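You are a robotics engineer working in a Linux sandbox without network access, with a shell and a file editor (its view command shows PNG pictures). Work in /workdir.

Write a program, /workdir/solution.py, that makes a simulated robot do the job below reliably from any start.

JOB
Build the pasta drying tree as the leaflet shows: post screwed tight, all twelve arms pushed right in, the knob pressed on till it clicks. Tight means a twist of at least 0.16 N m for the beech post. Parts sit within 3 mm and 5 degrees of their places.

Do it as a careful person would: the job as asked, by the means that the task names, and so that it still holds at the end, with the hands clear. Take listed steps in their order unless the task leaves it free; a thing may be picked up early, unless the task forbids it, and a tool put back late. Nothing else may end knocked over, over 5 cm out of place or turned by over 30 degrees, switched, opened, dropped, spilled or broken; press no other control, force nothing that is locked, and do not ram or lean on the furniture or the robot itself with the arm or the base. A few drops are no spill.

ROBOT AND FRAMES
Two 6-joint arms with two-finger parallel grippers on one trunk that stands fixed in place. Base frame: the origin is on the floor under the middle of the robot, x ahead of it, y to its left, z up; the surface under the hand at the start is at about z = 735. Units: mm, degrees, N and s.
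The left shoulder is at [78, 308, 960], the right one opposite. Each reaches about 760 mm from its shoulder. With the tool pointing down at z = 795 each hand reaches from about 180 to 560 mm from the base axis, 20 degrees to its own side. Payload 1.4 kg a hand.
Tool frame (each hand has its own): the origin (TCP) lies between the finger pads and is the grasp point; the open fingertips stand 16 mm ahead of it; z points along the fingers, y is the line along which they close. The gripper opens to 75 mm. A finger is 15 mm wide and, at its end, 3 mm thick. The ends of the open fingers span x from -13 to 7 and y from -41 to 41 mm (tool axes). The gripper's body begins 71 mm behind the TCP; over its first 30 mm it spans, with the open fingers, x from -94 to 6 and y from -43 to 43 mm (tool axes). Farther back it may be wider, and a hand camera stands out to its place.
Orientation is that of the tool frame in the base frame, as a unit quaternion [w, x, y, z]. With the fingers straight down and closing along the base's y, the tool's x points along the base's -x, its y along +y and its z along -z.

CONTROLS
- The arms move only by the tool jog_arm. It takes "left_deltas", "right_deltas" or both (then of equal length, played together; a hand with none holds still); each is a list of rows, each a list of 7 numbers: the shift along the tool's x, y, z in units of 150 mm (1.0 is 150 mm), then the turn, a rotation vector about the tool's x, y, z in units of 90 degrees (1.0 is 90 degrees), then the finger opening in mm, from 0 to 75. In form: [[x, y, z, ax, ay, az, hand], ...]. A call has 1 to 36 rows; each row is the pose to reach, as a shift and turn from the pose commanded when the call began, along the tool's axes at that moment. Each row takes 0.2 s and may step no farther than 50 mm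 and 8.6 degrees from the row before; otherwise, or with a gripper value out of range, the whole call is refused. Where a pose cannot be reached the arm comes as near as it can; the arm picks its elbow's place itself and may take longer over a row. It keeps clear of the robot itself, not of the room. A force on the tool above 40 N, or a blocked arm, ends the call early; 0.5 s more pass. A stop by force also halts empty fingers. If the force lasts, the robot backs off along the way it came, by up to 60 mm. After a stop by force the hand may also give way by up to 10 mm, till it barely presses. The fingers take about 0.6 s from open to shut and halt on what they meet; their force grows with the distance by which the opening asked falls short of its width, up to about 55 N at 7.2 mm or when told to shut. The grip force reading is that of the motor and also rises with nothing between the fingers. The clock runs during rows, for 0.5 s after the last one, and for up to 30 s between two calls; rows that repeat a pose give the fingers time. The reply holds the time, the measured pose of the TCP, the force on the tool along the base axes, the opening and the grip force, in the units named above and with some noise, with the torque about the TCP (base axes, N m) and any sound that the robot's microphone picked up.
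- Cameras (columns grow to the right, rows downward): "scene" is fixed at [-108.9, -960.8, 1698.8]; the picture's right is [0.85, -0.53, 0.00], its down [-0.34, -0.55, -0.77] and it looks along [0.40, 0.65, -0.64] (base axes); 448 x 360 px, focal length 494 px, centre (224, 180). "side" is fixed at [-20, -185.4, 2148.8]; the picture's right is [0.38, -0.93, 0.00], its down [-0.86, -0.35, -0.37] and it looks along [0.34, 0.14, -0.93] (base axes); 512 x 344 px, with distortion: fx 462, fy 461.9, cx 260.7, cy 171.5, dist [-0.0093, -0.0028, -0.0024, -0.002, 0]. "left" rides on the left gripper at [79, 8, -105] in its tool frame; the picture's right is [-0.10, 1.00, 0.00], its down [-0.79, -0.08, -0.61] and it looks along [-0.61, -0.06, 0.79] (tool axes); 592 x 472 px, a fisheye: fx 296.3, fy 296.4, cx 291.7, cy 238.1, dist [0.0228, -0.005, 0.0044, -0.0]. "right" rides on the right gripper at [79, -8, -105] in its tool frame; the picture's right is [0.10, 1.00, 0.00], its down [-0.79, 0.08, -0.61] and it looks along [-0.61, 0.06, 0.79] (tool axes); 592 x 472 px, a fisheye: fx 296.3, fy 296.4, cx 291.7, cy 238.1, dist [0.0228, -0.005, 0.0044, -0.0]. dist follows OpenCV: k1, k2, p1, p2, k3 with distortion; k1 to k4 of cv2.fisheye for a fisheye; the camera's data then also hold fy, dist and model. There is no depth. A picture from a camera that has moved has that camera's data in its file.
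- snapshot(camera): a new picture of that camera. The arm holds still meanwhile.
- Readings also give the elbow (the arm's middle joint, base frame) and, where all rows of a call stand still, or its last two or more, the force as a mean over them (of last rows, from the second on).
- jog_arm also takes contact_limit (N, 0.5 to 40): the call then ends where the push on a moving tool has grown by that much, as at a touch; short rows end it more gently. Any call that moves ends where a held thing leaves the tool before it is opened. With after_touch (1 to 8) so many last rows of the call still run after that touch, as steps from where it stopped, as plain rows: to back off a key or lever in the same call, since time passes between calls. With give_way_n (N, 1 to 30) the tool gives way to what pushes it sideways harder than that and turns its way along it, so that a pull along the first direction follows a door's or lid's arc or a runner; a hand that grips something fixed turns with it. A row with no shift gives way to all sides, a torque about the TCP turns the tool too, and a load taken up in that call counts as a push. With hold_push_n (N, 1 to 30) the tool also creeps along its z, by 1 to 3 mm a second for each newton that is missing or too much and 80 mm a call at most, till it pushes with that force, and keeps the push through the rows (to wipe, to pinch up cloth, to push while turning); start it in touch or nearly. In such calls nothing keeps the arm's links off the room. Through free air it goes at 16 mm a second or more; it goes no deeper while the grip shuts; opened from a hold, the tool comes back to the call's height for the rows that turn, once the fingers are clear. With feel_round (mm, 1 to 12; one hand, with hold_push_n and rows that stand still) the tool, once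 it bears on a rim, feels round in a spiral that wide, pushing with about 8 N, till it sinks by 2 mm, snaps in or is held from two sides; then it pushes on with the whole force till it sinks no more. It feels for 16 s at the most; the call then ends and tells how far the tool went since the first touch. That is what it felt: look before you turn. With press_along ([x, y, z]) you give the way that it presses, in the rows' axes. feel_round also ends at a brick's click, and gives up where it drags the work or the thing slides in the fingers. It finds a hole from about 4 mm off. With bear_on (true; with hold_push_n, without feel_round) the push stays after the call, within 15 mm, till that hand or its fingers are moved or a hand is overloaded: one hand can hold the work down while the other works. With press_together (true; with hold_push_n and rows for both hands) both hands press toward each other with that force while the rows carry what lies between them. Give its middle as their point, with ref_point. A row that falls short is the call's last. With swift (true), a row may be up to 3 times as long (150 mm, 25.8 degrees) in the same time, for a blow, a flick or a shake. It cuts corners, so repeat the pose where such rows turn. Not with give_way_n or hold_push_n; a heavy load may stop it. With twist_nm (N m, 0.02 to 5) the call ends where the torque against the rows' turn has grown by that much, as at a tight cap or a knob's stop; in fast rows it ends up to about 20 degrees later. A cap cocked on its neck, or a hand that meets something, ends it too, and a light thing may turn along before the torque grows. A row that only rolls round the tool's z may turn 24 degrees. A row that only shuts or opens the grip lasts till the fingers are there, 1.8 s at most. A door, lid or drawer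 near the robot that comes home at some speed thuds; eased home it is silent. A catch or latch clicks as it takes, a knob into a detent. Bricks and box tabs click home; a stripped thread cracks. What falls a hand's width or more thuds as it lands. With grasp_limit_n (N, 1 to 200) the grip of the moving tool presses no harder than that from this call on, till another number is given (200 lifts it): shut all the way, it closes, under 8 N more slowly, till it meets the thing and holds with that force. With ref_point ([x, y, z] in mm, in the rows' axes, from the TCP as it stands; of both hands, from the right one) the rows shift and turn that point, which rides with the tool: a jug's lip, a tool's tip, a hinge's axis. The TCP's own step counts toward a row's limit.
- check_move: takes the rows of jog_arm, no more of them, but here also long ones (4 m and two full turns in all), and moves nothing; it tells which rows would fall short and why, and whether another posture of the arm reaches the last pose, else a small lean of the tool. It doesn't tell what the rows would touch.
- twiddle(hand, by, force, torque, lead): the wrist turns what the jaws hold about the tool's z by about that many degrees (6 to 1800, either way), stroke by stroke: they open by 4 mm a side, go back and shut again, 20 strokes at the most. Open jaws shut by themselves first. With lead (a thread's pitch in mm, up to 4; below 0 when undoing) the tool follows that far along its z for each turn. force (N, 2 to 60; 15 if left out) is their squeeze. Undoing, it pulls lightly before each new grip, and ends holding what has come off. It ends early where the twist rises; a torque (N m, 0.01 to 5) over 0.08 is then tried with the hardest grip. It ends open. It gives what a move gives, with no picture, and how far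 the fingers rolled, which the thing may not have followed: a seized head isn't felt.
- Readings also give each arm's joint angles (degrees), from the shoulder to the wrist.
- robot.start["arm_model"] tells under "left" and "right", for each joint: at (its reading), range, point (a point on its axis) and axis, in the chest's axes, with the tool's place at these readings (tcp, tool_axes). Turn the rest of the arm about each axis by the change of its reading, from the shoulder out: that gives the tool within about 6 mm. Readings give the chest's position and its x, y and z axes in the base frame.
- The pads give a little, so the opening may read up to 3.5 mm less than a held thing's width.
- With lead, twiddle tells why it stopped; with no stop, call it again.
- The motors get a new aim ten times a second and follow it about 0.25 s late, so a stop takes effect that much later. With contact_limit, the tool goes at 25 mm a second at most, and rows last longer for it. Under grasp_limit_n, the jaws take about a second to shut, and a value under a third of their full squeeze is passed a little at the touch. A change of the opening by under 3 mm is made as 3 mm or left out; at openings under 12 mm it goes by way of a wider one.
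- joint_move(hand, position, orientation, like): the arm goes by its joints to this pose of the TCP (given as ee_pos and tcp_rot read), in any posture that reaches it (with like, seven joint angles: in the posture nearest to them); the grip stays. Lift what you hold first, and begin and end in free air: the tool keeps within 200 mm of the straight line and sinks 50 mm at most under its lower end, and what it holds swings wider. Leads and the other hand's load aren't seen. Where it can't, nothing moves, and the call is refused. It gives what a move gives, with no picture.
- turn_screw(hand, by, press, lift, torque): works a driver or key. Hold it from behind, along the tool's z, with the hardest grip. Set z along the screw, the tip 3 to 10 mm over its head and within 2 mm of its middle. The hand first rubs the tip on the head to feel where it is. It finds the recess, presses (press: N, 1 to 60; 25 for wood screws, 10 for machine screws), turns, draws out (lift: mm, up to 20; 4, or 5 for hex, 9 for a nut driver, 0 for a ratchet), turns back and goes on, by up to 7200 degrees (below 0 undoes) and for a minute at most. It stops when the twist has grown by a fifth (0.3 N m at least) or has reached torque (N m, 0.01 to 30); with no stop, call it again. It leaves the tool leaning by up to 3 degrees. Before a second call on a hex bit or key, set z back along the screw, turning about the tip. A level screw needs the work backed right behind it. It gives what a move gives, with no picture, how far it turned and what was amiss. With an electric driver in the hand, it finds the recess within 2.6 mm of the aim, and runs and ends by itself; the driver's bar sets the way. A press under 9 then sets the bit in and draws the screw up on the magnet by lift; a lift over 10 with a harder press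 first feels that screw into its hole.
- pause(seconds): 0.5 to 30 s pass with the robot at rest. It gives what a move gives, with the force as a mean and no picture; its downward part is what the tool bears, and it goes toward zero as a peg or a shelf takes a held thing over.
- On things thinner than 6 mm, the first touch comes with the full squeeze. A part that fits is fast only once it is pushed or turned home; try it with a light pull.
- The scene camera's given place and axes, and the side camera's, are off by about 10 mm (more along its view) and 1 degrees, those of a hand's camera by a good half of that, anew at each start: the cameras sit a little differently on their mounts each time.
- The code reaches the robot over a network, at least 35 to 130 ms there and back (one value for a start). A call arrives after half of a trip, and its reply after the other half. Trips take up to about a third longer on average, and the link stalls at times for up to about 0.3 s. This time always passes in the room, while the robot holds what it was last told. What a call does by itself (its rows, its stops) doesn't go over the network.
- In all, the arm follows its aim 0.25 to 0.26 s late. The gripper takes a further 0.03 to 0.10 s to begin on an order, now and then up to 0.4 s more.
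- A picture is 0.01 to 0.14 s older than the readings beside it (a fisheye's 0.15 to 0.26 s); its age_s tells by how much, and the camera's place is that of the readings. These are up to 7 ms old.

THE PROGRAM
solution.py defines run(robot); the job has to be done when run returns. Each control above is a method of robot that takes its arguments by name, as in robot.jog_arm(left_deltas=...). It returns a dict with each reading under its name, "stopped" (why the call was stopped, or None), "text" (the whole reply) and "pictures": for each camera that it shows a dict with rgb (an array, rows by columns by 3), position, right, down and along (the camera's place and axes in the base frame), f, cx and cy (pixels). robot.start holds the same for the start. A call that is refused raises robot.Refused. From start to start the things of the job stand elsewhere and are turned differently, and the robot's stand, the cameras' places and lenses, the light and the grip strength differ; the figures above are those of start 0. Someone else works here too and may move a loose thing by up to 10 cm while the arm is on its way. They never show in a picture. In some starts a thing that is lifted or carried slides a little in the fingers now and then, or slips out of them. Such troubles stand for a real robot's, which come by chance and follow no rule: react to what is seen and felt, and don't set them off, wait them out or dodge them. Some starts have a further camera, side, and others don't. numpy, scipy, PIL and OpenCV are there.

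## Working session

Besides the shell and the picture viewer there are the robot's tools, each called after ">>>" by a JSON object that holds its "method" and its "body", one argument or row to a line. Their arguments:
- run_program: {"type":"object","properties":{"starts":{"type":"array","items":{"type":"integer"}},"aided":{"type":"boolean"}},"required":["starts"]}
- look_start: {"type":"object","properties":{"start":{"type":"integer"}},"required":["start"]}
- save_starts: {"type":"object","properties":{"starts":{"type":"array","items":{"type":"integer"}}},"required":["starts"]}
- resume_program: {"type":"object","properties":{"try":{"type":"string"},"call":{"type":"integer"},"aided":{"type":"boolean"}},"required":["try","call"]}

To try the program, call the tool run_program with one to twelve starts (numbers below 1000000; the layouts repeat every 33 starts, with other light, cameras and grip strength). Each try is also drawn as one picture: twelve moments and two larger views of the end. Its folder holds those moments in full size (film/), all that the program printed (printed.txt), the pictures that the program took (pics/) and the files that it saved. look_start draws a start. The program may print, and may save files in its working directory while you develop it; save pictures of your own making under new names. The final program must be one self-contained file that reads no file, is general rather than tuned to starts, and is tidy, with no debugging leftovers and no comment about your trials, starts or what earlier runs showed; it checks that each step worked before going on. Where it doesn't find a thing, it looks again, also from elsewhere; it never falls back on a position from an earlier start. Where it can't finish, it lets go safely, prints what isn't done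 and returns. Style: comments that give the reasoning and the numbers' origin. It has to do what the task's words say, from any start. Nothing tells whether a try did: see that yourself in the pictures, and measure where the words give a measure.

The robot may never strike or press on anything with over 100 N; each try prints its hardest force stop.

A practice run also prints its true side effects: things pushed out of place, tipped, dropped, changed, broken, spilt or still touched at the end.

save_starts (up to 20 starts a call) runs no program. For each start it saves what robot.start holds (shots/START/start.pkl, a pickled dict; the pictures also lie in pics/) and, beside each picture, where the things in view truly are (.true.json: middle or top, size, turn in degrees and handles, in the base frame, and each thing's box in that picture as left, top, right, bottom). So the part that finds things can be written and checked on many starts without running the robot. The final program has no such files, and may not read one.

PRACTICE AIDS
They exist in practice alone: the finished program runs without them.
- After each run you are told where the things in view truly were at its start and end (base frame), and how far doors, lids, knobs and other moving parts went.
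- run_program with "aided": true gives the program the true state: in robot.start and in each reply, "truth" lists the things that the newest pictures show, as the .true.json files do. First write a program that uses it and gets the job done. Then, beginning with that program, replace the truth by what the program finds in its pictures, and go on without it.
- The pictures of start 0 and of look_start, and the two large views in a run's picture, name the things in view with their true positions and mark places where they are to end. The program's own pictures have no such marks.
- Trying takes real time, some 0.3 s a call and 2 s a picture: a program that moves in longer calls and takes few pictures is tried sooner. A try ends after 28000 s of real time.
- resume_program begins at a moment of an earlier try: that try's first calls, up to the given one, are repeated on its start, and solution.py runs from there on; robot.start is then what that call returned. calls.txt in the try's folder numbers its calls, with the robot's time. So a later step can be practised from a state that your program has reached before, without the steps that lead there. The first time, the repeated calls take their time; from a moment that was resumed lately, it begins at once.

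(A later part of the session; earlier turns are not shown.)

View /workdir/v/m.png

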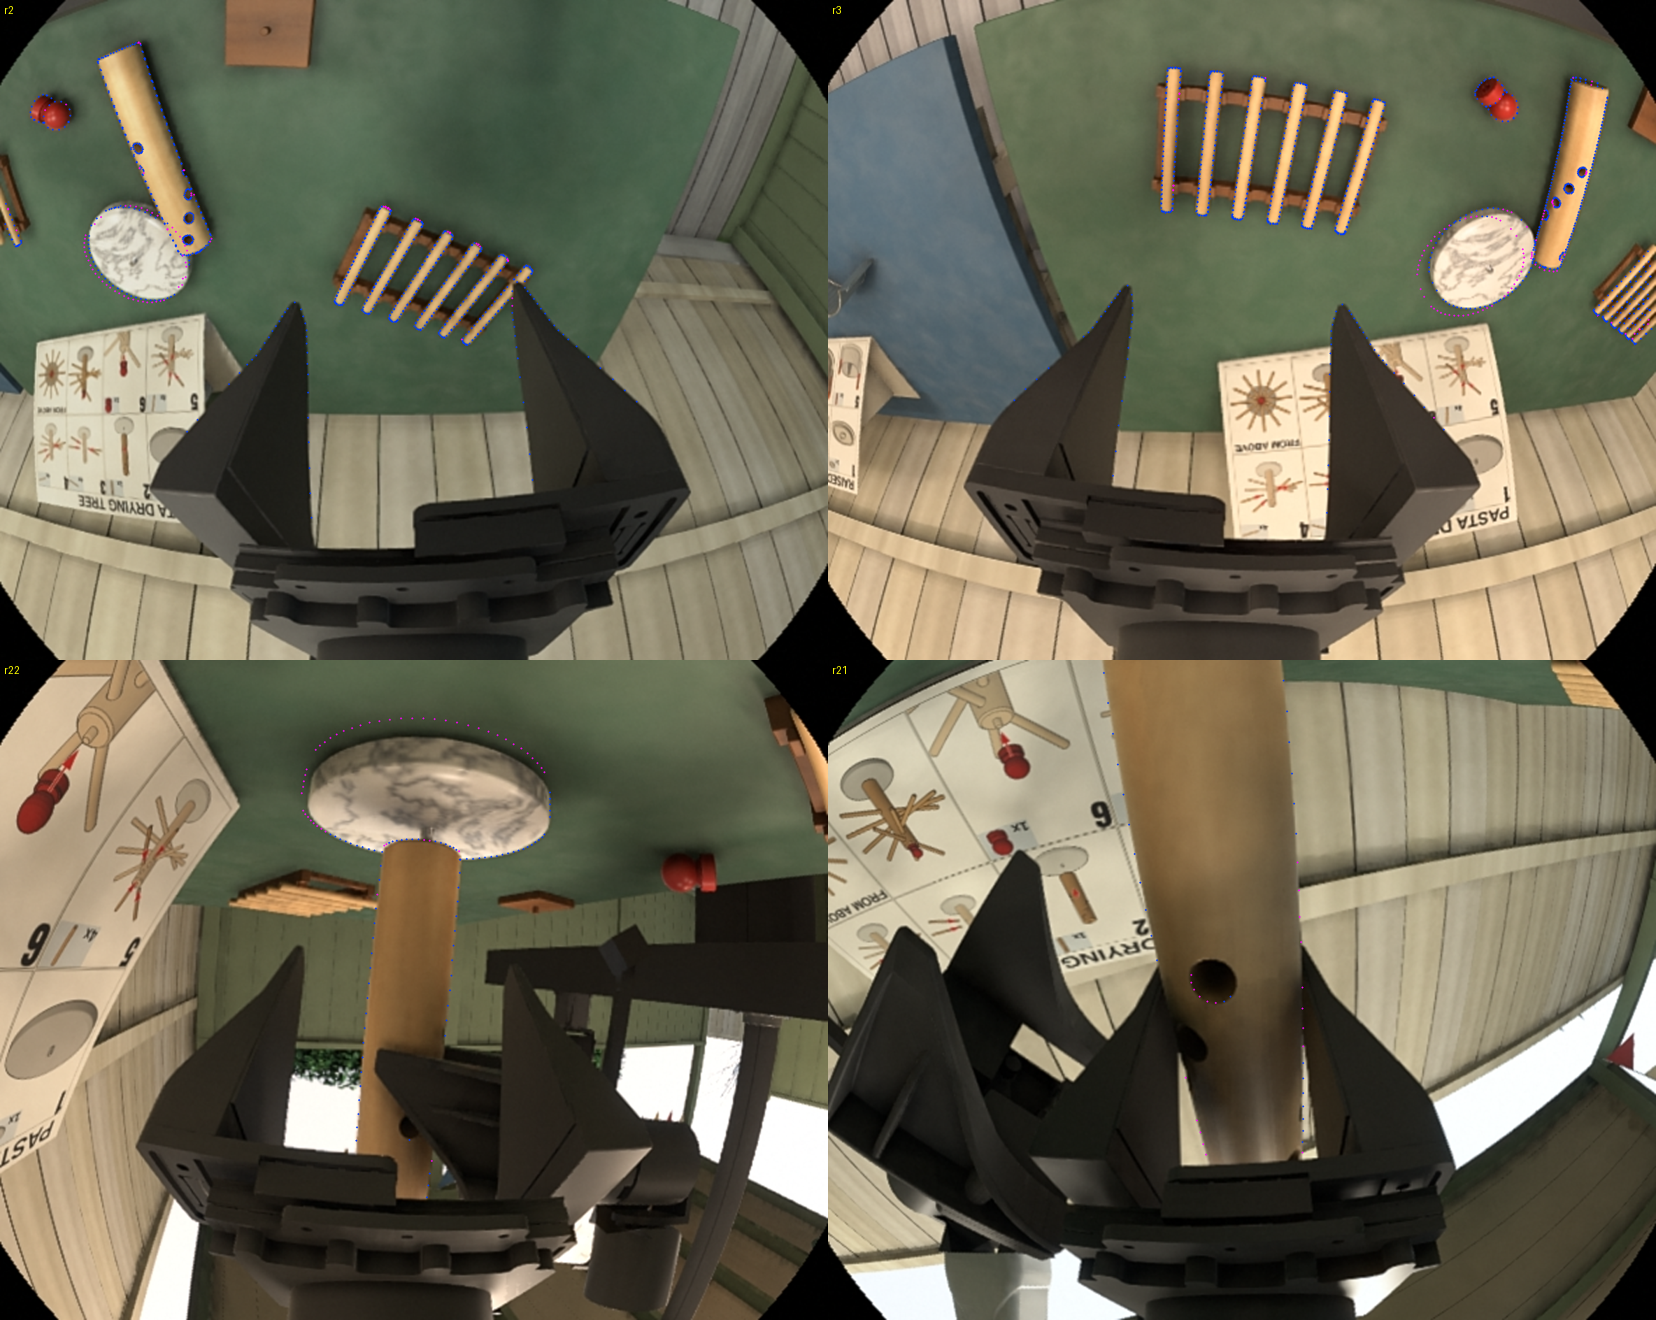

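```bash
cd /workdir && ls shots/3 shots/3/pics; python3 - <<'E'
import json,glob,collections
for s in range(33):
    S=collections.defaultdict(set)
    for f in glob.glob(f'shots/{s}/pics/*.true.json'):
        t=json.load(open(f)); t=t['things'] if isinstance(t,dict) else t
        for x in t:
            n=''.join(c for c in x['name'] if not c.isdigit()).strip()
            S[n].add(tuple(x['size']))
    print(s,{k[-10:]:sorted(v)[:3] for k,v in S.items()})
E
python3 -c "
import json;print(json.dumps(json.load(open('/workdir/shots/3/pics/000_scene.true.json')))[:1500])"
```

```text
shots/3:
pics
start.pkl

shots/3/pics:
000_left.json
000_left.png
000_left.true.json
000_right.json
000_right.png
000_right.true.json
000_scene.json
000_scene.png
000_scene.true.json
000_side.json
000_side.png
000_side.true.json
0 {'arble foot': [(150.0, 150.0, 35.0)], 'dowel arm': [(150.0, 12.0, 12.0)], 'beech post': [(44.0, 44.0, 250.0)], 'd top knob': [(32.0, 32.0, 45.0)], 'arm holder': [(224.0, 112.0, 22.0)]}
1 {'arble foot': [(150.0, 150.0, 35.0)], 'dowel arm': [(150.0, 12.0, 12.0)], 'beech post': [(44.0, 44.0, 250.0)], 'd top knob': [(32.0, 32.0, 45.0)], 'arm holder': [(224.0, 112.0, 22.0)]}
2 {'arble foot': [(150.0, 150.0, 35.0)], 'dowel arm': [(150.0, 12.0, 12.0)], 'beech post': [(44.0, 44.0, 250.0)], 'd top knob': [(32.0, 32.0, 45.0)], 'arm holder': [(224.0, 112.0, 22.0)]}
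3 {'arble foot': [(150.0, 150.0, 35.0)], 'dowel arm': [(150.0, 12.0, 12.0)], 'beech post': [(44.0, 44.0, 250.0)], 'd top knob': [(32.0, 32.0, 45.0)], 'ost holder': [(80.0, 70.0, 22.0)]}
4 {'arble foot': [(150.0, 150.0, 35.0)], 'dowel arm': [(150.0, 12.0, 12.0)], 'beech post': [(44.0, 44.0, 250.0)], 'd top knob': [(32.0, 32.0, 45.0)], 'arm holder': [(224.0, 112.0, 22.0)]}
5 {'arble foot': [(150.0, 150.0, 35.0)], 'dowel arm': [(150.0, 12.0, 12.0)], 'beech post': [(44.0, 44.0, 250.0)], 'd top knob': [(32.0, 32.0, 45.0)], 'arm holder': [(224.0, 112.0, 22.0)]}
6 {'arble foot': [(150.0, 150.0, 35.0)], 'dowel arm': [(150.0, 12.0, 12.0)], 'beech post': [(44.0, 44.0, 250.0)], 'd top knob': [(32.0, 32.0, 45.0)], 'arm holder': [(224.0, 112.0, 22.0)]}
7 {'arble foot': [(150.0, 150.0, 35.0)], 'dowel arm': [(150.0, 12.0, 12.0)], 'beech post': [(44.0, 44.0, 250.0)], 'd top knob': [(32.0, 32.0, 45.0)], 'arm holder': [(224.0, 112.0, 22.0)]}
8 {'arble foot': [(150.0, 150.0, 35.0)], 'dowel arm': [(150.0, 12.0, 12.0)], 'beech post': [(44.0, 44.0, 250.0)], 'd top knob': [(32.0, 32.0, 45.0)], 'ost holder': [(80.0, 70.0, 22.0)]}
9 {'arble foot': [(150.0, 150.0, 35.0)], 'dowel arm': [(150.0, 12.0, 12.0)], 'beech post': [(44.0, 44.0, 250.0)], 'd top knob': [(32.0, 32.0, 45.0)], 'arm holder': [(224.0, 112.0, 22.0)]}
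10 {'arble foot': [(150.0, 150.0, 35.0)], 'dowel arm': [(150.0, 12.0, 12.0)], 'beech post': [(44.0, 44.0, 250.0)], 'd top knob': [(32.0, 32.0, 45.0)], 'ost holder': [(80.0, 70.0, 22.0)]}
11 {'arble foot': [(150.0, 150.0, 35.0)], 'dowel arm': [(150.0, 12.0, 12.0)], 'beech post': [(44.0, 44.0, 250.0)], 'd top knob': [(32.0, 32.0, 45.0)], 'ost holder': [(80.0, 70.0, 22.0)]}
12 {'arble foot': [(150.0, 150.0, 35.0)], 'dowel arm': [(150.0, 12.0, 12.0)], 'beech post': [(44.0, 44.0, 250.0)], 'd top knob': [(32.0, 32.0, 45.0)], 'arm holder': [(224.0, 112.0, 22.0)]}
13 {'arble foot': [(150.0, 150.0, 35.0)], 'dowel arm': [(150.0, 12.0, 12.0)], 'beech post': [(44.0, 44.0, 250.0)], 'd top knob': [(32.0, 32.0, 45.0)], 'arm holder': [(224.0, 112.0, 22.0)]}
14 {'arble foot': [(150.0, 150.0, 35.0)], 'dowel arm': [(150.0, 12.0, 12.0)], 'beech post': [(44.0, 44.0, 250.0)], 'd top knob': [(32.0, 32.0, 45.0)], 'ost holder': [(80.0, 70.0, 22.0)]}
15 {'arble foot': [(150.0, 150.0, 35.0)], 'dowel arm': [(150.0, 12.0, 12.0)], 'beech post': [(44.0, 44.0, 250.0)], 'd top knob': [(32.0, 32.0, 45.0)], 'arm holder': [(224.0, 112.0, 22.0)]}
16 {'arble foot': [(150.0, 150.0, 35.0)], 'dowel arm': [(150.0, 12.0, 12.0)], 'beech post': [(44.0, 44.0, 250.0)], 'd top knob': [(32.0, 32.0, 45.0)], 'arm holder': [(224.0, 112.0, 22.0)]}
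17 {'arble foot': [(150.0, 150.0, 35.0)], 'dowel arm': [(150.0, 12.0, 12.0)], 'beech post': [(44.0, 44.0, 250.0)], 'd top knob': [(32.0, 32.0, 45.0)], 'arm holder': [(224.0, 112.0, 22.0)]}
18 {'arble foot': [(150.0, 150.0, 35.0)], 'dowel arm': [(150.0, 12.0, 12.0)], 'beech post': [(44.0, 44.0, 250.0)], 'd top knob': [(32.0, 32.0, 45.0)], 'arm holder': [(224.0, 112.0, 22.0)]}
19 {'arble foot': [(150.0, 150.0, 35.0)], 'dowel arm': [(150.0, 12.0, 12.0)], 'beech post': [(44.0, 44.0, 250.0)], 'd top knob': [(32.0, 32.0, 45.0)], 'arm holder': [(224.0, 112.0, 22.0)]}
20 {'arble foot': [(150.0, 150.0, 35.0)], 'dowel arm': [(150.0, 12.0, 12.0)], 'beech post': [(44.0, 44.0, 250.0)], 'd top knob': [(32.0, 32.0, 45.0)], 'ost holder': [(80.0, 70.0, 22.0)]}
21 {'arble foot': [(150.0, 150.0, 35.0)], 'dowel arm': [(150.0, 12.0, 12.0)], 'beech post': [(44.0, 44.0, 250.0)], 'd top knob': [(32.0, 32.0, 45.0)], 'arm holder': [(224.0, 112.0, 22.0)]}
22 {'arble foot': [(150.0, 150.0, 35.0)], 'dowel arm': [(150.0, 12.0, 12.0)], 'beech post': [(44.0, 44.0, 250.0)], 'd top knob': [(32.0, 32.0, 45.0)], 'arm holder': [(224.0, 112.0, 22.0)]}
23 {'arble foot': [(150.0, 150.0, 35.0)], 'dowel arm': [(150.0, 12.0, 12.0)], 'beech post': [(44.0, 44.0, 250.0)], 'd top knob': [(32.0, 32.0, 45.0)], 'arm holder': [(224.0, 112.0, 22.0)]}
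24 {'arble foot': [(150.0, 150.0, 35.0)], 'dowel arm': [(150.0, 12.0, 12.0)], 'beech post': [(44.0, 44.0, 250.0)], 'd top knob': [(32.0, 32.0, 45.0)], 'arm holder': [(224.0, 112.0, 22.0)]}
25 {'arble foot': [(150.0, 150.0, 35.0)], 'dowel arm': [(150.0, 12.0, 12.0)], 'beech post': [(44.0, 44.0, 250.0)], 'd top knob': [(32.0, 32.0, 45.0)], 'arm holder': [(224.0, 112.0, 22.0)]}
26 {'arble foot': [(150.0, 150.0, 35.0)], 'dowel arm': [(150.0, 12.0, 12.0)], 'beech post': [(44.0, 44.0, 250.0)], 'd top knob': [(32.0, 32.0, 45.0)], 'ost holder': [(80.0, 70.0, 22.0)]}
27 {'arble foot': [(150.0, 150.0, 35.0)], 'dowel arm': [(150.0, 12.0, 12.0)], 'beech post': [(44.0, 44.0, 250.0)], 'd top knob': [(32.0, 32.0, 45.0)], 'ost holder': [(80.0, 70.0, 22.0)]}
28 {'arble foot': [(150.0, 150.0, 35.0)], 'dowel arm': [(150.0, 12.0, 12.0)], 'beech post': [(44.0, 44.0, 250.0)], 'd top knob': [(32.0, 32.0, 45.0)], 'ost holder': [(80.0, 70.0, 22.0)]}
29 {'arble foot': [(150.0, 150.0, 35.0)], 'dowel arm': [(150.0, 12.0, 12.0)], 'beech post': [(44.0, 44.0, 250.0)], 'd top knob': [(32.0, 32.0, 45.0)], 'arm holder': [(224.0, 112.0, 22.0)]}
30 {'arble foot': [(150.0, 150.0, 35.0)], 'dowel arm': [(150.0, 12.0, 12.0)], 'beech post': [(44.0, 44.0, 250.0)], 'd top knob': [(32.0, 32.0, 45.0)], 'arm holder': [(224.0, 112.0, 22.0)]}
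31 {'arble foot': [(150.0, 150.0, 35.0)], 'dowel arm': [(150.0, 12.0, 12.0)], 'beech post': [(44.0, 44.0, 250.0)], 'd top knob': [(32.0, 32.0, 45.0)], 'ost holder': [(80.0, 70.0, 22.0)]}
32 {'arble foot': [(150.0, 150.0, 35.0)], 'dowel arm': [(150.0, 12.0, 12.0)], 'beech post': [(44.0, 44.0, 250.0)], 'd top knob': [(32.0, 32.0, 45.0)], 'arm holder': [(224.0, 112.0, 22.0)]}
{"time_s": 0.0, "things": [{"name": "marble foot", "centre": [465.0, -9.0, 752.0], "size": [150.0, 150.0, 35.0], "yaw": -140.0, "tilt": 0, "foot_top_z": [735.0, 770.0], "box": [208, 134, 266, 180]}, {"name": "dowel arm", "centre": [556.0, 458.0, 757.0], "size": [150.0, 12.0, 12.0], "yaw": -24.0, "tilt": 0, "foot_top_z": [751.0, 763.0], "box": [195, 49, 239, 55]}, {"name": "dowel arm", "centre": [541.0, 423.0, 757.0], "size": [150.0, 12.0, 12.0], "yaw": -24.0, "tilt": 0, "foot_top_z": [751.0, 763.0], "box": [193, 55, 238, 62]}, {"name": "dowel arm", "centre": [525.0, 388.0, 757.0], "size": [150.0, 12.0, 12.0], "yaw": -24.0, "tilt": 0, "foot_top_z": [751.0, 763.0], "box": [195, 62, 237, 68]}, {"name": "dowel arm", "centre": [510.0, 354.0, 757.0], "size": [150.0, 12.0, 12.0], "yaw": -24.0, "tilt": 0, "foot_top_z": [751.0, 763.0], "box": [196, 69, 236, 75]}, {"name": "dowel arm", "centre": [494.0, 319.0, 757.0], "size": [150.0, 12.0, 12.0], "yaw": -24.0, "tilt": 0, "foot_top_z": [751.0, 763.0], "box": [197, 76, 235, 83]}, {"name": "dowel arm", "centre": [479.0, 284.0, 757.0], "size": [150.0, 12.0, 12.0], "yaw": -24.0, "tilt": 0, "foot_top_z": [751.0, 763.0], "box": [196, 84, 234, 90]}, {"name": "dowel arm", "centre": [346.0, -201.0, 757.0], "size": [150.0, 12.0, 12.0], "yaw": -10.0, "tilt": 0, "foot_top_z": [751.0, 763.0], "box": [181, 219, 249, 232]}, {"name": "dowel arm", "centre": [339.0, -239.0, 757.0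], "size": [150.0, 12.0, 12.0], "yaw": -10.0, "tilt": 0, "foot_top_z": [751.
```

```bash
cd /workdir && python3 - <<'E'
from PIL import Image
ims=[('runs/008_start3/pics/002_left.png',(40,120,170,230)),('runs/008_start3/pics/003_right.png',(405,130,535,240)),('runs/008_start3/pics/025_right.png',(200,20,420,206)),
('v/r2.png',(80,240,340,460)),('v/r3.png',(810,260,1070,480)),('v/r22.png',(400,40,840,412))]
W=Image.new('RGB',(1560,880))
for i,(f,c) in enumerate(ims): W.paste(Image.open(f).crop(c).resize((520,440),Image.BICUBIC),((i%3)*520,(i//3)*440))
W.save('v/m.png')
E
```

```text
(no output)
```

View /workdir/v/m.png

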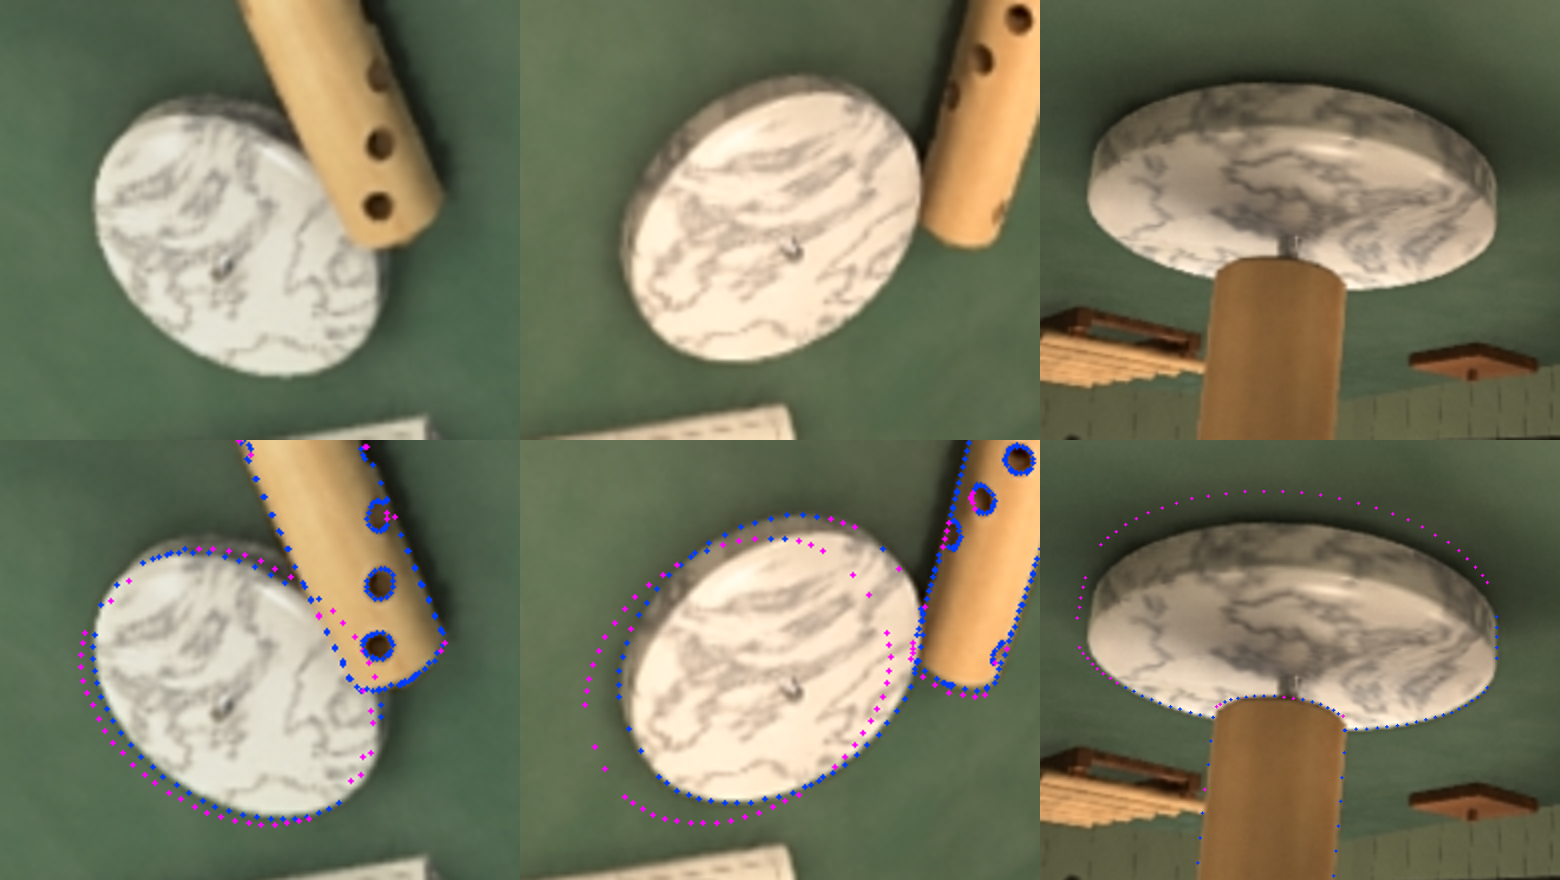

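```bash
cd /workdir && grep -E 'see . foot' runs/008_start5/dbg.txt | cut -c1-130; grep -E '^\[(1[3-9]|2.|3.|4[0-5])\]' runs/008_start5/dbg.txt | grep -v TRUTH | cut -c1-150; grep -E '^\[(1[3-9]|2[0-2])\]' runs/008_start6/dbg.txt | cut -c1-170
```

```text
[12]   see l foot n=58 share=0.47 m=3 res=0.17 [ 4.57  1.47 -2.21  0.31  0.    0.03 -0.11]
[12]   see r foot n=57 share=0.86 m=4 res=0.10 [ 3.61  3.66 -2.38 -0.29  0.32  0.   -0.1 ]
[12]   see l foot n=74 share=0.78 m=7 res=0.12 [-2.62 -6.2  -0.95 -0.12  0.26 -0.24 -0.11]
[12]   see r foot n=73 share=0.84 m=2 res=0.11 [ 0.08  0.79 -0.57 -0.09  0.11  0.04 -0.08]
[12]   see l foot n=31 share=0.61 m=3 res=0.12 [-2.93 -1.93 -0.09 -0.03  0.1  -0.2  -0.09]
[12]   see r foot n=33 share=0.64 m=1 res=0.11 [-0.25 -0.15 -0.5  -0.07  0.03  0.   -0.08]
[12]   see l foot n=30 share=0.87 m=9 res=0.18 [-2.75 -0.74 -0.65  0.03  0.06  0.01 -0.1 ]
[12]   see r foot n=57 share=0.88 m=5 res=0.15 [ 0.62 -0.1  -0.16 -0.08  0.02 -0.01 -0.21]
[12]   see l foot n=64 share=0.91 m=2 res=0.14 [-0.28 -0.21 -0.13  0.05  0.08  0.01 -0.12]
[12]   see r foot n=73 share=0.84 m=7 res=0.15 [ 0.86 -0.06 -0.1  -0.07 -0.01 -0.01 -0.12]
[12]   see l foot n=31 share=0.61 m=0 res=0.11 [-0.06 -0.12  0.17  0.01 -0.02  0.   -0.04]
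[12]   see r foot n=33 share=0.64 m=0 res=0.13 [ 0.19 -0.    0.01 -0.03 -0.03  0.   -0.03]
[21]   see r foot n=37 share=0.89 m=35 res=0.33 [ 0.17  5.05  1.25  0.8  -0.81  0.88  0.01]
[22]   see l foot n=72 share=0.74 m=10 res=0.37 [ 5.01  1.97  1.87  0.33 -0.47  0.42 -0.05]
[27]   see r foot n=38 share=0.87 m=12 res=0.28 [-1.12  0.65 -0.44  0.3  -0.08  0.28  0.01]
[28]   see l foot n=72 share=0.74 m=0 res=0.30 [ 0.21 -0.07 -0.01 -0.06  0.02  0.03 -0.03]
[33]   see r foot n=39 share=0.92 m=7 res=0.22 [ 0.82 -0.35  0.11  0.17 -0.23  0.06  0.02]
[34]   see l foot n=73 share=0.71 m=0 res=0.29 [ 0.2   0.    0.02 -0.02 -0.01  0.02 -0.03]
[42]   see r foot n=37 share=0.86 m=9 res=0.18 [-1.37  0.01 -1.46  0.06  0.2   0.12 -0.02]
[43]   see l foot n=74 share=0.70 m=0 res=0.34 [ 0.17  0.02  0.04 -0.02  0.01  0.02 -0.03]
[13] play r rows=12 t=20.2 at [322.7 112.7 846.8] lag [ 0.3 -1.1 -1.8  0.1  0.7  0.2] F [0.2 0.5 2. ] w 66.1   
[14]   see r post n=105 share=0.81 m=13 res=0.23 [-0.64  2.42  4.9   0.5   0.15 -0.32  0.19]
[14]   see r rack n=169 share=0.42 m=6 res=0.32 [ 0.82 -0.76  0.15 -0.24 -0.06 -0.23 -0.12]
[15] play r rows=6 t=22.2 at [304.9 165.6 827.1] lag [ 1.2  1.  -0.8  0.3  0.1 -0.4] F [-1.1 -1.6  1.4] w 66.1   
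[16] play r rows=2 t=23.6 at [305.6 166.7 827.4] lag [ 0.5 -0.1 -1.1  0.2  0.  -0.2] F [-2.6 -3.6  2.9] w 43.3   
[17] play r rows=6 t=25.5 at [304.9 163.2 868.4] lag [ 1.5  3.6  7.8  1.6 -1.   0.2] F [-0.2  0.5 -4.7] w 43.3   
[18]   see r post n=82 share=0.51 m=12 res=0.11 [-0.82 -2.64  1.99  0.05  0.19 -0.02  0.08]
[19] play r rows=6 t=27.4 at [425.1  -0.7 861. ] lag [ 1.2  3.7  8.5  1.3 -1.2  1.3] F [ 1.   0.4 -3.8] w 43.3   
[20] play l rows=13 t=30.8 at [334.3   5.1 862.5] lag [ 2.1 -0.1 -0.1  0.  -0.1  0.2] F [ 0.8 -0.8  0.3] w 74.9   
[21]   see r foot n=37 share=0.89 m=35 res=0.33 [ 0.17  5.05  1.25  0.8  -0.81  0.88  0.01]
[21]   see r post n=64 share=0.70 m=9 res=0.29 [ 0.05  1.88 -1.02  2.3  -0.07 -0.08 -0.04]
[22]   see l foot n=72 share=0.74 m=10 res=0.37 [ 5.01  1.97  1.87  0.33 -0.47  0.42 -0.05]
[22]   see l post n=59 share=0.53 m=72 res=0.30 [-1.06  3.34 -1.   -2.23 -0.1   0.3   0.36]
[22] post off [ 2.01  7.52 -2.56 -0.48 -1.86  0.01]
[23] play r rows=4 t=32.5 at [425.5   4.6 861.2] lag [ 1.5  2.7  4.5  1.  -1.4  0.6] F [ 0.7  0.  -1.4] w 43.3   
[24] play r rows=3 t=33.7 at [426.4   3.4 857. ] lag [ 1.5  3.4  3.9  1.  -1.4  0.3] F [-0.1 -0.7 -0.7] w 43.3   
[25] play r rows=2 t=34.8 at [427.1   3.7 856. ] lag [ 0.9  3.8  4.4  1.3 -1.2  0.4] F [-0.4 -0.9 -0.7] w 43.3   
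[26] play r rows=2 t=35.8 at [427.3   4.  855.8] lag [-0.   3.8  5.   1.4 -1.2  0.7] F [ 0.3  0.4 -1.7] w 43.3   
[27]   see r foot n=38 share=0.87 m=12 res=0.28 [-1.12  0.65 -0.44  0.3  -0.08  0.28  0.01]
[27]   see r post n=73 share=0.58 m=1 res=0.27 [ 0.01  0.28 -0.01  0.39 -0.02 -0.01 -0.  ]
[28]   see l foot n=72 share=0.74 m=0 res=0.30 [ 0.21 -0.07 -0.01 -0.06  0.02  0.03 -0.03]
[28]   see l post n=65 share=0.67 m=98 res=0.21 [-1.45  2.92 -1.09 -2.35 -0.13  0.03  0.34]
[28] post off [-2.35 -0.48 -1.   -0.1  -0.14  0.  ]
[29] play r rows=2 t=37.1 at [423.5   3.9 853.9] lag [ 2.1  3.3  6.3  1.3 -1.2  0.7] F [ 3.1  1.7 -3.5] w 43.3   
[30] play r rows=2 t=38.1 at [427.5   4.6 856.6] lag [ 0.8  2.8  4.2  1.  -0.7  0.7] F [-2.5 -1.8 -2.4] w 43.3   
[31] play r rows=2 t=39.2 at [427.3   3.7 854.6] lag [-0.2  3.1  4.   1.  -0.9  0.9] F [-1.1 -0.3 -1.2] w 43.3   
[32] play r rows=2 t=40.2 at [425.7   3.7 853.7] lag [ 0.4  3.5  4.8  1.3 -1.5  1. ] F [-2.2  0.  -2.2] w 43.3   
[33]   see r foot n=39 share=0.92 m=7 res=0.22 [ 0.82 -0.35  0.11  0.17 -0.23  0.06  0.02]
[33]   see r post n=61 share=0.66 m=0 res=0.32 [ 0.03  0.13 -0.01  0.1  -0.03 -0.02 -0.01]
[34]   see l foot n=73 share=0.71 m=0 res=0.29 [ 0.2   0.    0.02 -0.02 -0.01  0.02 -0.03]
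[34]   see l post n=59 share=0.68 m=120 res=0.26 [-1.18  2.88 -1.01 -2.26 -0.08  0.04  0.47]
[34] post off [ 1.31 -0.85  1.61  0.18 -0.84  0.  ]
[35] play r rows=2 t=41.5 at [425.6   3.  853.5] lag [-0.   3.5  6.5  1.3 -1.7  0.9] F [ 2.3  1.2 -3.4] w 43.3   
[36] play r rows=2 t=42.6 at [424.8   3.9 853.4] lag [ 1.2  3.5  7.6  1.6 -1.6  0.8] F [ 2.6  0.1 -3.5] w 43.3   
[37] play r rows=2 t=43.6 at [426.4   3.1 854.2] lag [ 0.9  4.2  7.9  1.5 -1.1  1. ] F [ 0.3  1.1 -3.5] w 43.3   
[38] play r rows=2 t=44.6 at [426.9   5.1 855.7] lag [ 0.2  2.9  6.6  1.2 -0.8  1.1] F [-3.  -1.2 -1.9] w 43.3   
[38] CHECKPOINT screw_post
[39] play r rows=5 t=46.3 at [427.1   5.3 852.3] lag [ 0.1  2.7  2.   0.7 -0.8  0.7] F [-2.  -1.8  1.8] w 43.3   
[39] post over foot [ 1.24  2.6  36.89]
[40] play r rows=5 t=47.9 at [426.3   8.  851.3] lag [ 0.8  0.  -5.  -0.9 -0.5 -0.4] F [-2.3 -4.2  6.8] w 43.3   
[40] post over foot [ 0.9   7.57 35.94]
[41] play r rows=4 t=49.3 at [425.6  10.8 850.4] lag [  1.5  -2.8 -10.1  -1.8  -0.   -1.2] F [-1.1 -3.3  8.8] w 43.3   
[41] post over foot [ 0.83 11.69 35.11]
[42]   see r foot n=37 share=0.86 m=9 res=0.18 [-1.37  0.01 -1.46  0.06  0.2   0.12 -0.02]
[42]   see r post n=54 share=0.43 m=50 res=0.52 [ 0.26 -1.1  -0.78 -0.34 -0.1   0.06  0.34]
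[43]   see l foot n=74 share=0.70 m=0 res=0.34 [ 0.17  0.02  0.04 -0.02  0.01  0.02 -0.03]
[43]   see l post n=50 share=0.17 m=8 res=0.70 [-0.2  -1.09 -0.35 -0.01 -0.01  0.03  0.07]
[43] post over foot [ 2.61 12.61 35.59]
[43] CHECKPOINT end
[44] play l rows=9 t=52.0 at [254.7   6.2 911.5] lag [ 1.2  0.1  2.4 -0.3 -0.2  0.2] F [ 0.9 -0.1 -1.7] w 74.9   
[44] stroke 0
[45] play r rows=19 t=54.9 at [434.   10.9 851.9] lag [0. 0. 0. 0. 0. 0.] F [ 0.8 -0.3  2.3] w 43.3   [('right hand out of reach, approached as far as
[45] torque [-0.1, 0.18, 0.03]
[13] play l rows=12 t=20.5 at [293.8 161.  824.8] lag [-0.1  1.1 -0.1  0.3  0.   0.3] F [-2.7  2.3 -0.2] w 66.0   
[14] TRUTH [('foot', 386.0, 37.0, 752.0, 96.0, 0), ('post', 319.0, 168.0, 766.0, 18.0, 95), ('knob', 320.0, -104.0, 751.0, -24.0, 88)]
[14]   see l post n=118 share=0.87 m=12 res=0.39 [-5.42  2.92  1.31  0.16 -0.19  0.13  0.21]
[14]   see l rack n=354 share=0.79 m=16 res=0.19 [-1.9   1.84  0.1   0.11  0.02  0.29 -0.45]
[14]   see l foot n=60 share=0.93 m=34 res=0.15 [-2.94  1.68 -0.46  0.04 -0.12 -0.44  0.21]
[14]   see l knob n=28 share=0.95 m=31 res=0.28 [ 0.92 -0.78  1.65 -0.27  0.05 -0.   -0.07]
[15] play l rows=7 t=22.7 at [270.7 169.3 771.5] lag [ 1.1 -0.4 -1.2  0.1 -0.1  0.1] F [0.4 0.  0. ] w 66.0   
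[16] play l rows=2 t=24.4 at [271.5 169.3 771.1] lag [ 0.4 -0.3 -0.8  0.2 -0.2 -0.2] F [ 0.9 -0.4  1.8] w 43.2   
[17] play l rows=6 t=25.9 at [272.  169.8 818.8] lag [0. 0. 0. 0. 0. 0.] F [ 0.6 -0.6 -0.7] w 7.9  stopped in row 6 (left hand): the held thing left the tool; the command
[18] TRUTH [('foot', 386.0, 37.0, 752.0, 96.0, 0), ('post', 324.0, 171.0, 766.0, 75.0, 95), ('knob', 320.0, -104.0, 751.0, -24.0, 88)]
[18]   see l post n=77 share=0.11 m=3 res=0.13 [-0.02 -1.53 -0.34 -0.03  0.12 -0.55 -0.01]
[19] play l rows=12 t=29.1 at [381.   37.1 868.8] lag [-0.5 -0.   0.4 -0.3 -0.2  0.2] F [-1.3  0.3  1.7] w 0.0   
[20] play r rows=8 t=31.3 at [413.6 -51.1 861.8] lag [-4.9  1.5  0.4  0.5  0.6  0.8] F [ 0.1 -0.7  1.2] w 75.0   
[21] TRUTH [('foot', 386.0, 37.0, 752.0, 96.0, 0), ('post', 320.0, 130.0, 757.0, -86.0, 90), ('knob', 320.0, -104.0, 751.0, -24.0, 88)]
[21]   see l foot n=49 share=0.95 m=56 res=0.27 [ 7.91 -0.8   3.27 -0.68 -1.7   1.    0.02]
[21]   see l post n=53 share=0.02 m=1 res=0.03 [ 0.06  1.04  0.01 -0.47  0.03  0.01 -0.  ]
[22] TRUTH [('foot', 386.0, 37.0, 752.0, 96.0, 0), ('post', 320.0, 130.0, 757.0, -86.0, 90), ('knob', 320.0, -104.0, 751.0, -24.0, 88)]
[22]   see r foot n=75 share=0.72 m=29 res=0.32 [-1.05  6.49  2.49  0.29 -0.36  0.56 -0.21]
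[22]   see r post n=70 share=0.14 m=8 res=0.47 [ 3.89  0.5  -0.53 -0.98  1.01  0.05  0.02]
[22] post off [  5.53  -1.   -10.85  -0.88  -1.54   0.01]
```

```bash
cd /workdir && rm v/r*.png; python3 replay.py runs/008_start6 exp=e1.py; python3 mont.py v/m1.png 2 0.6 v/r14.png v/r18.png;  rm v/r*.png; python3 replay.py runs/008_start5 exp=e1.py; python3 mont.py v/m2.png 2 0.6 v/r22.png v/r34.png; python3 mont.py v/m.png 1 1 v/m1.png v/m2.png
```

```text
(no output)
```

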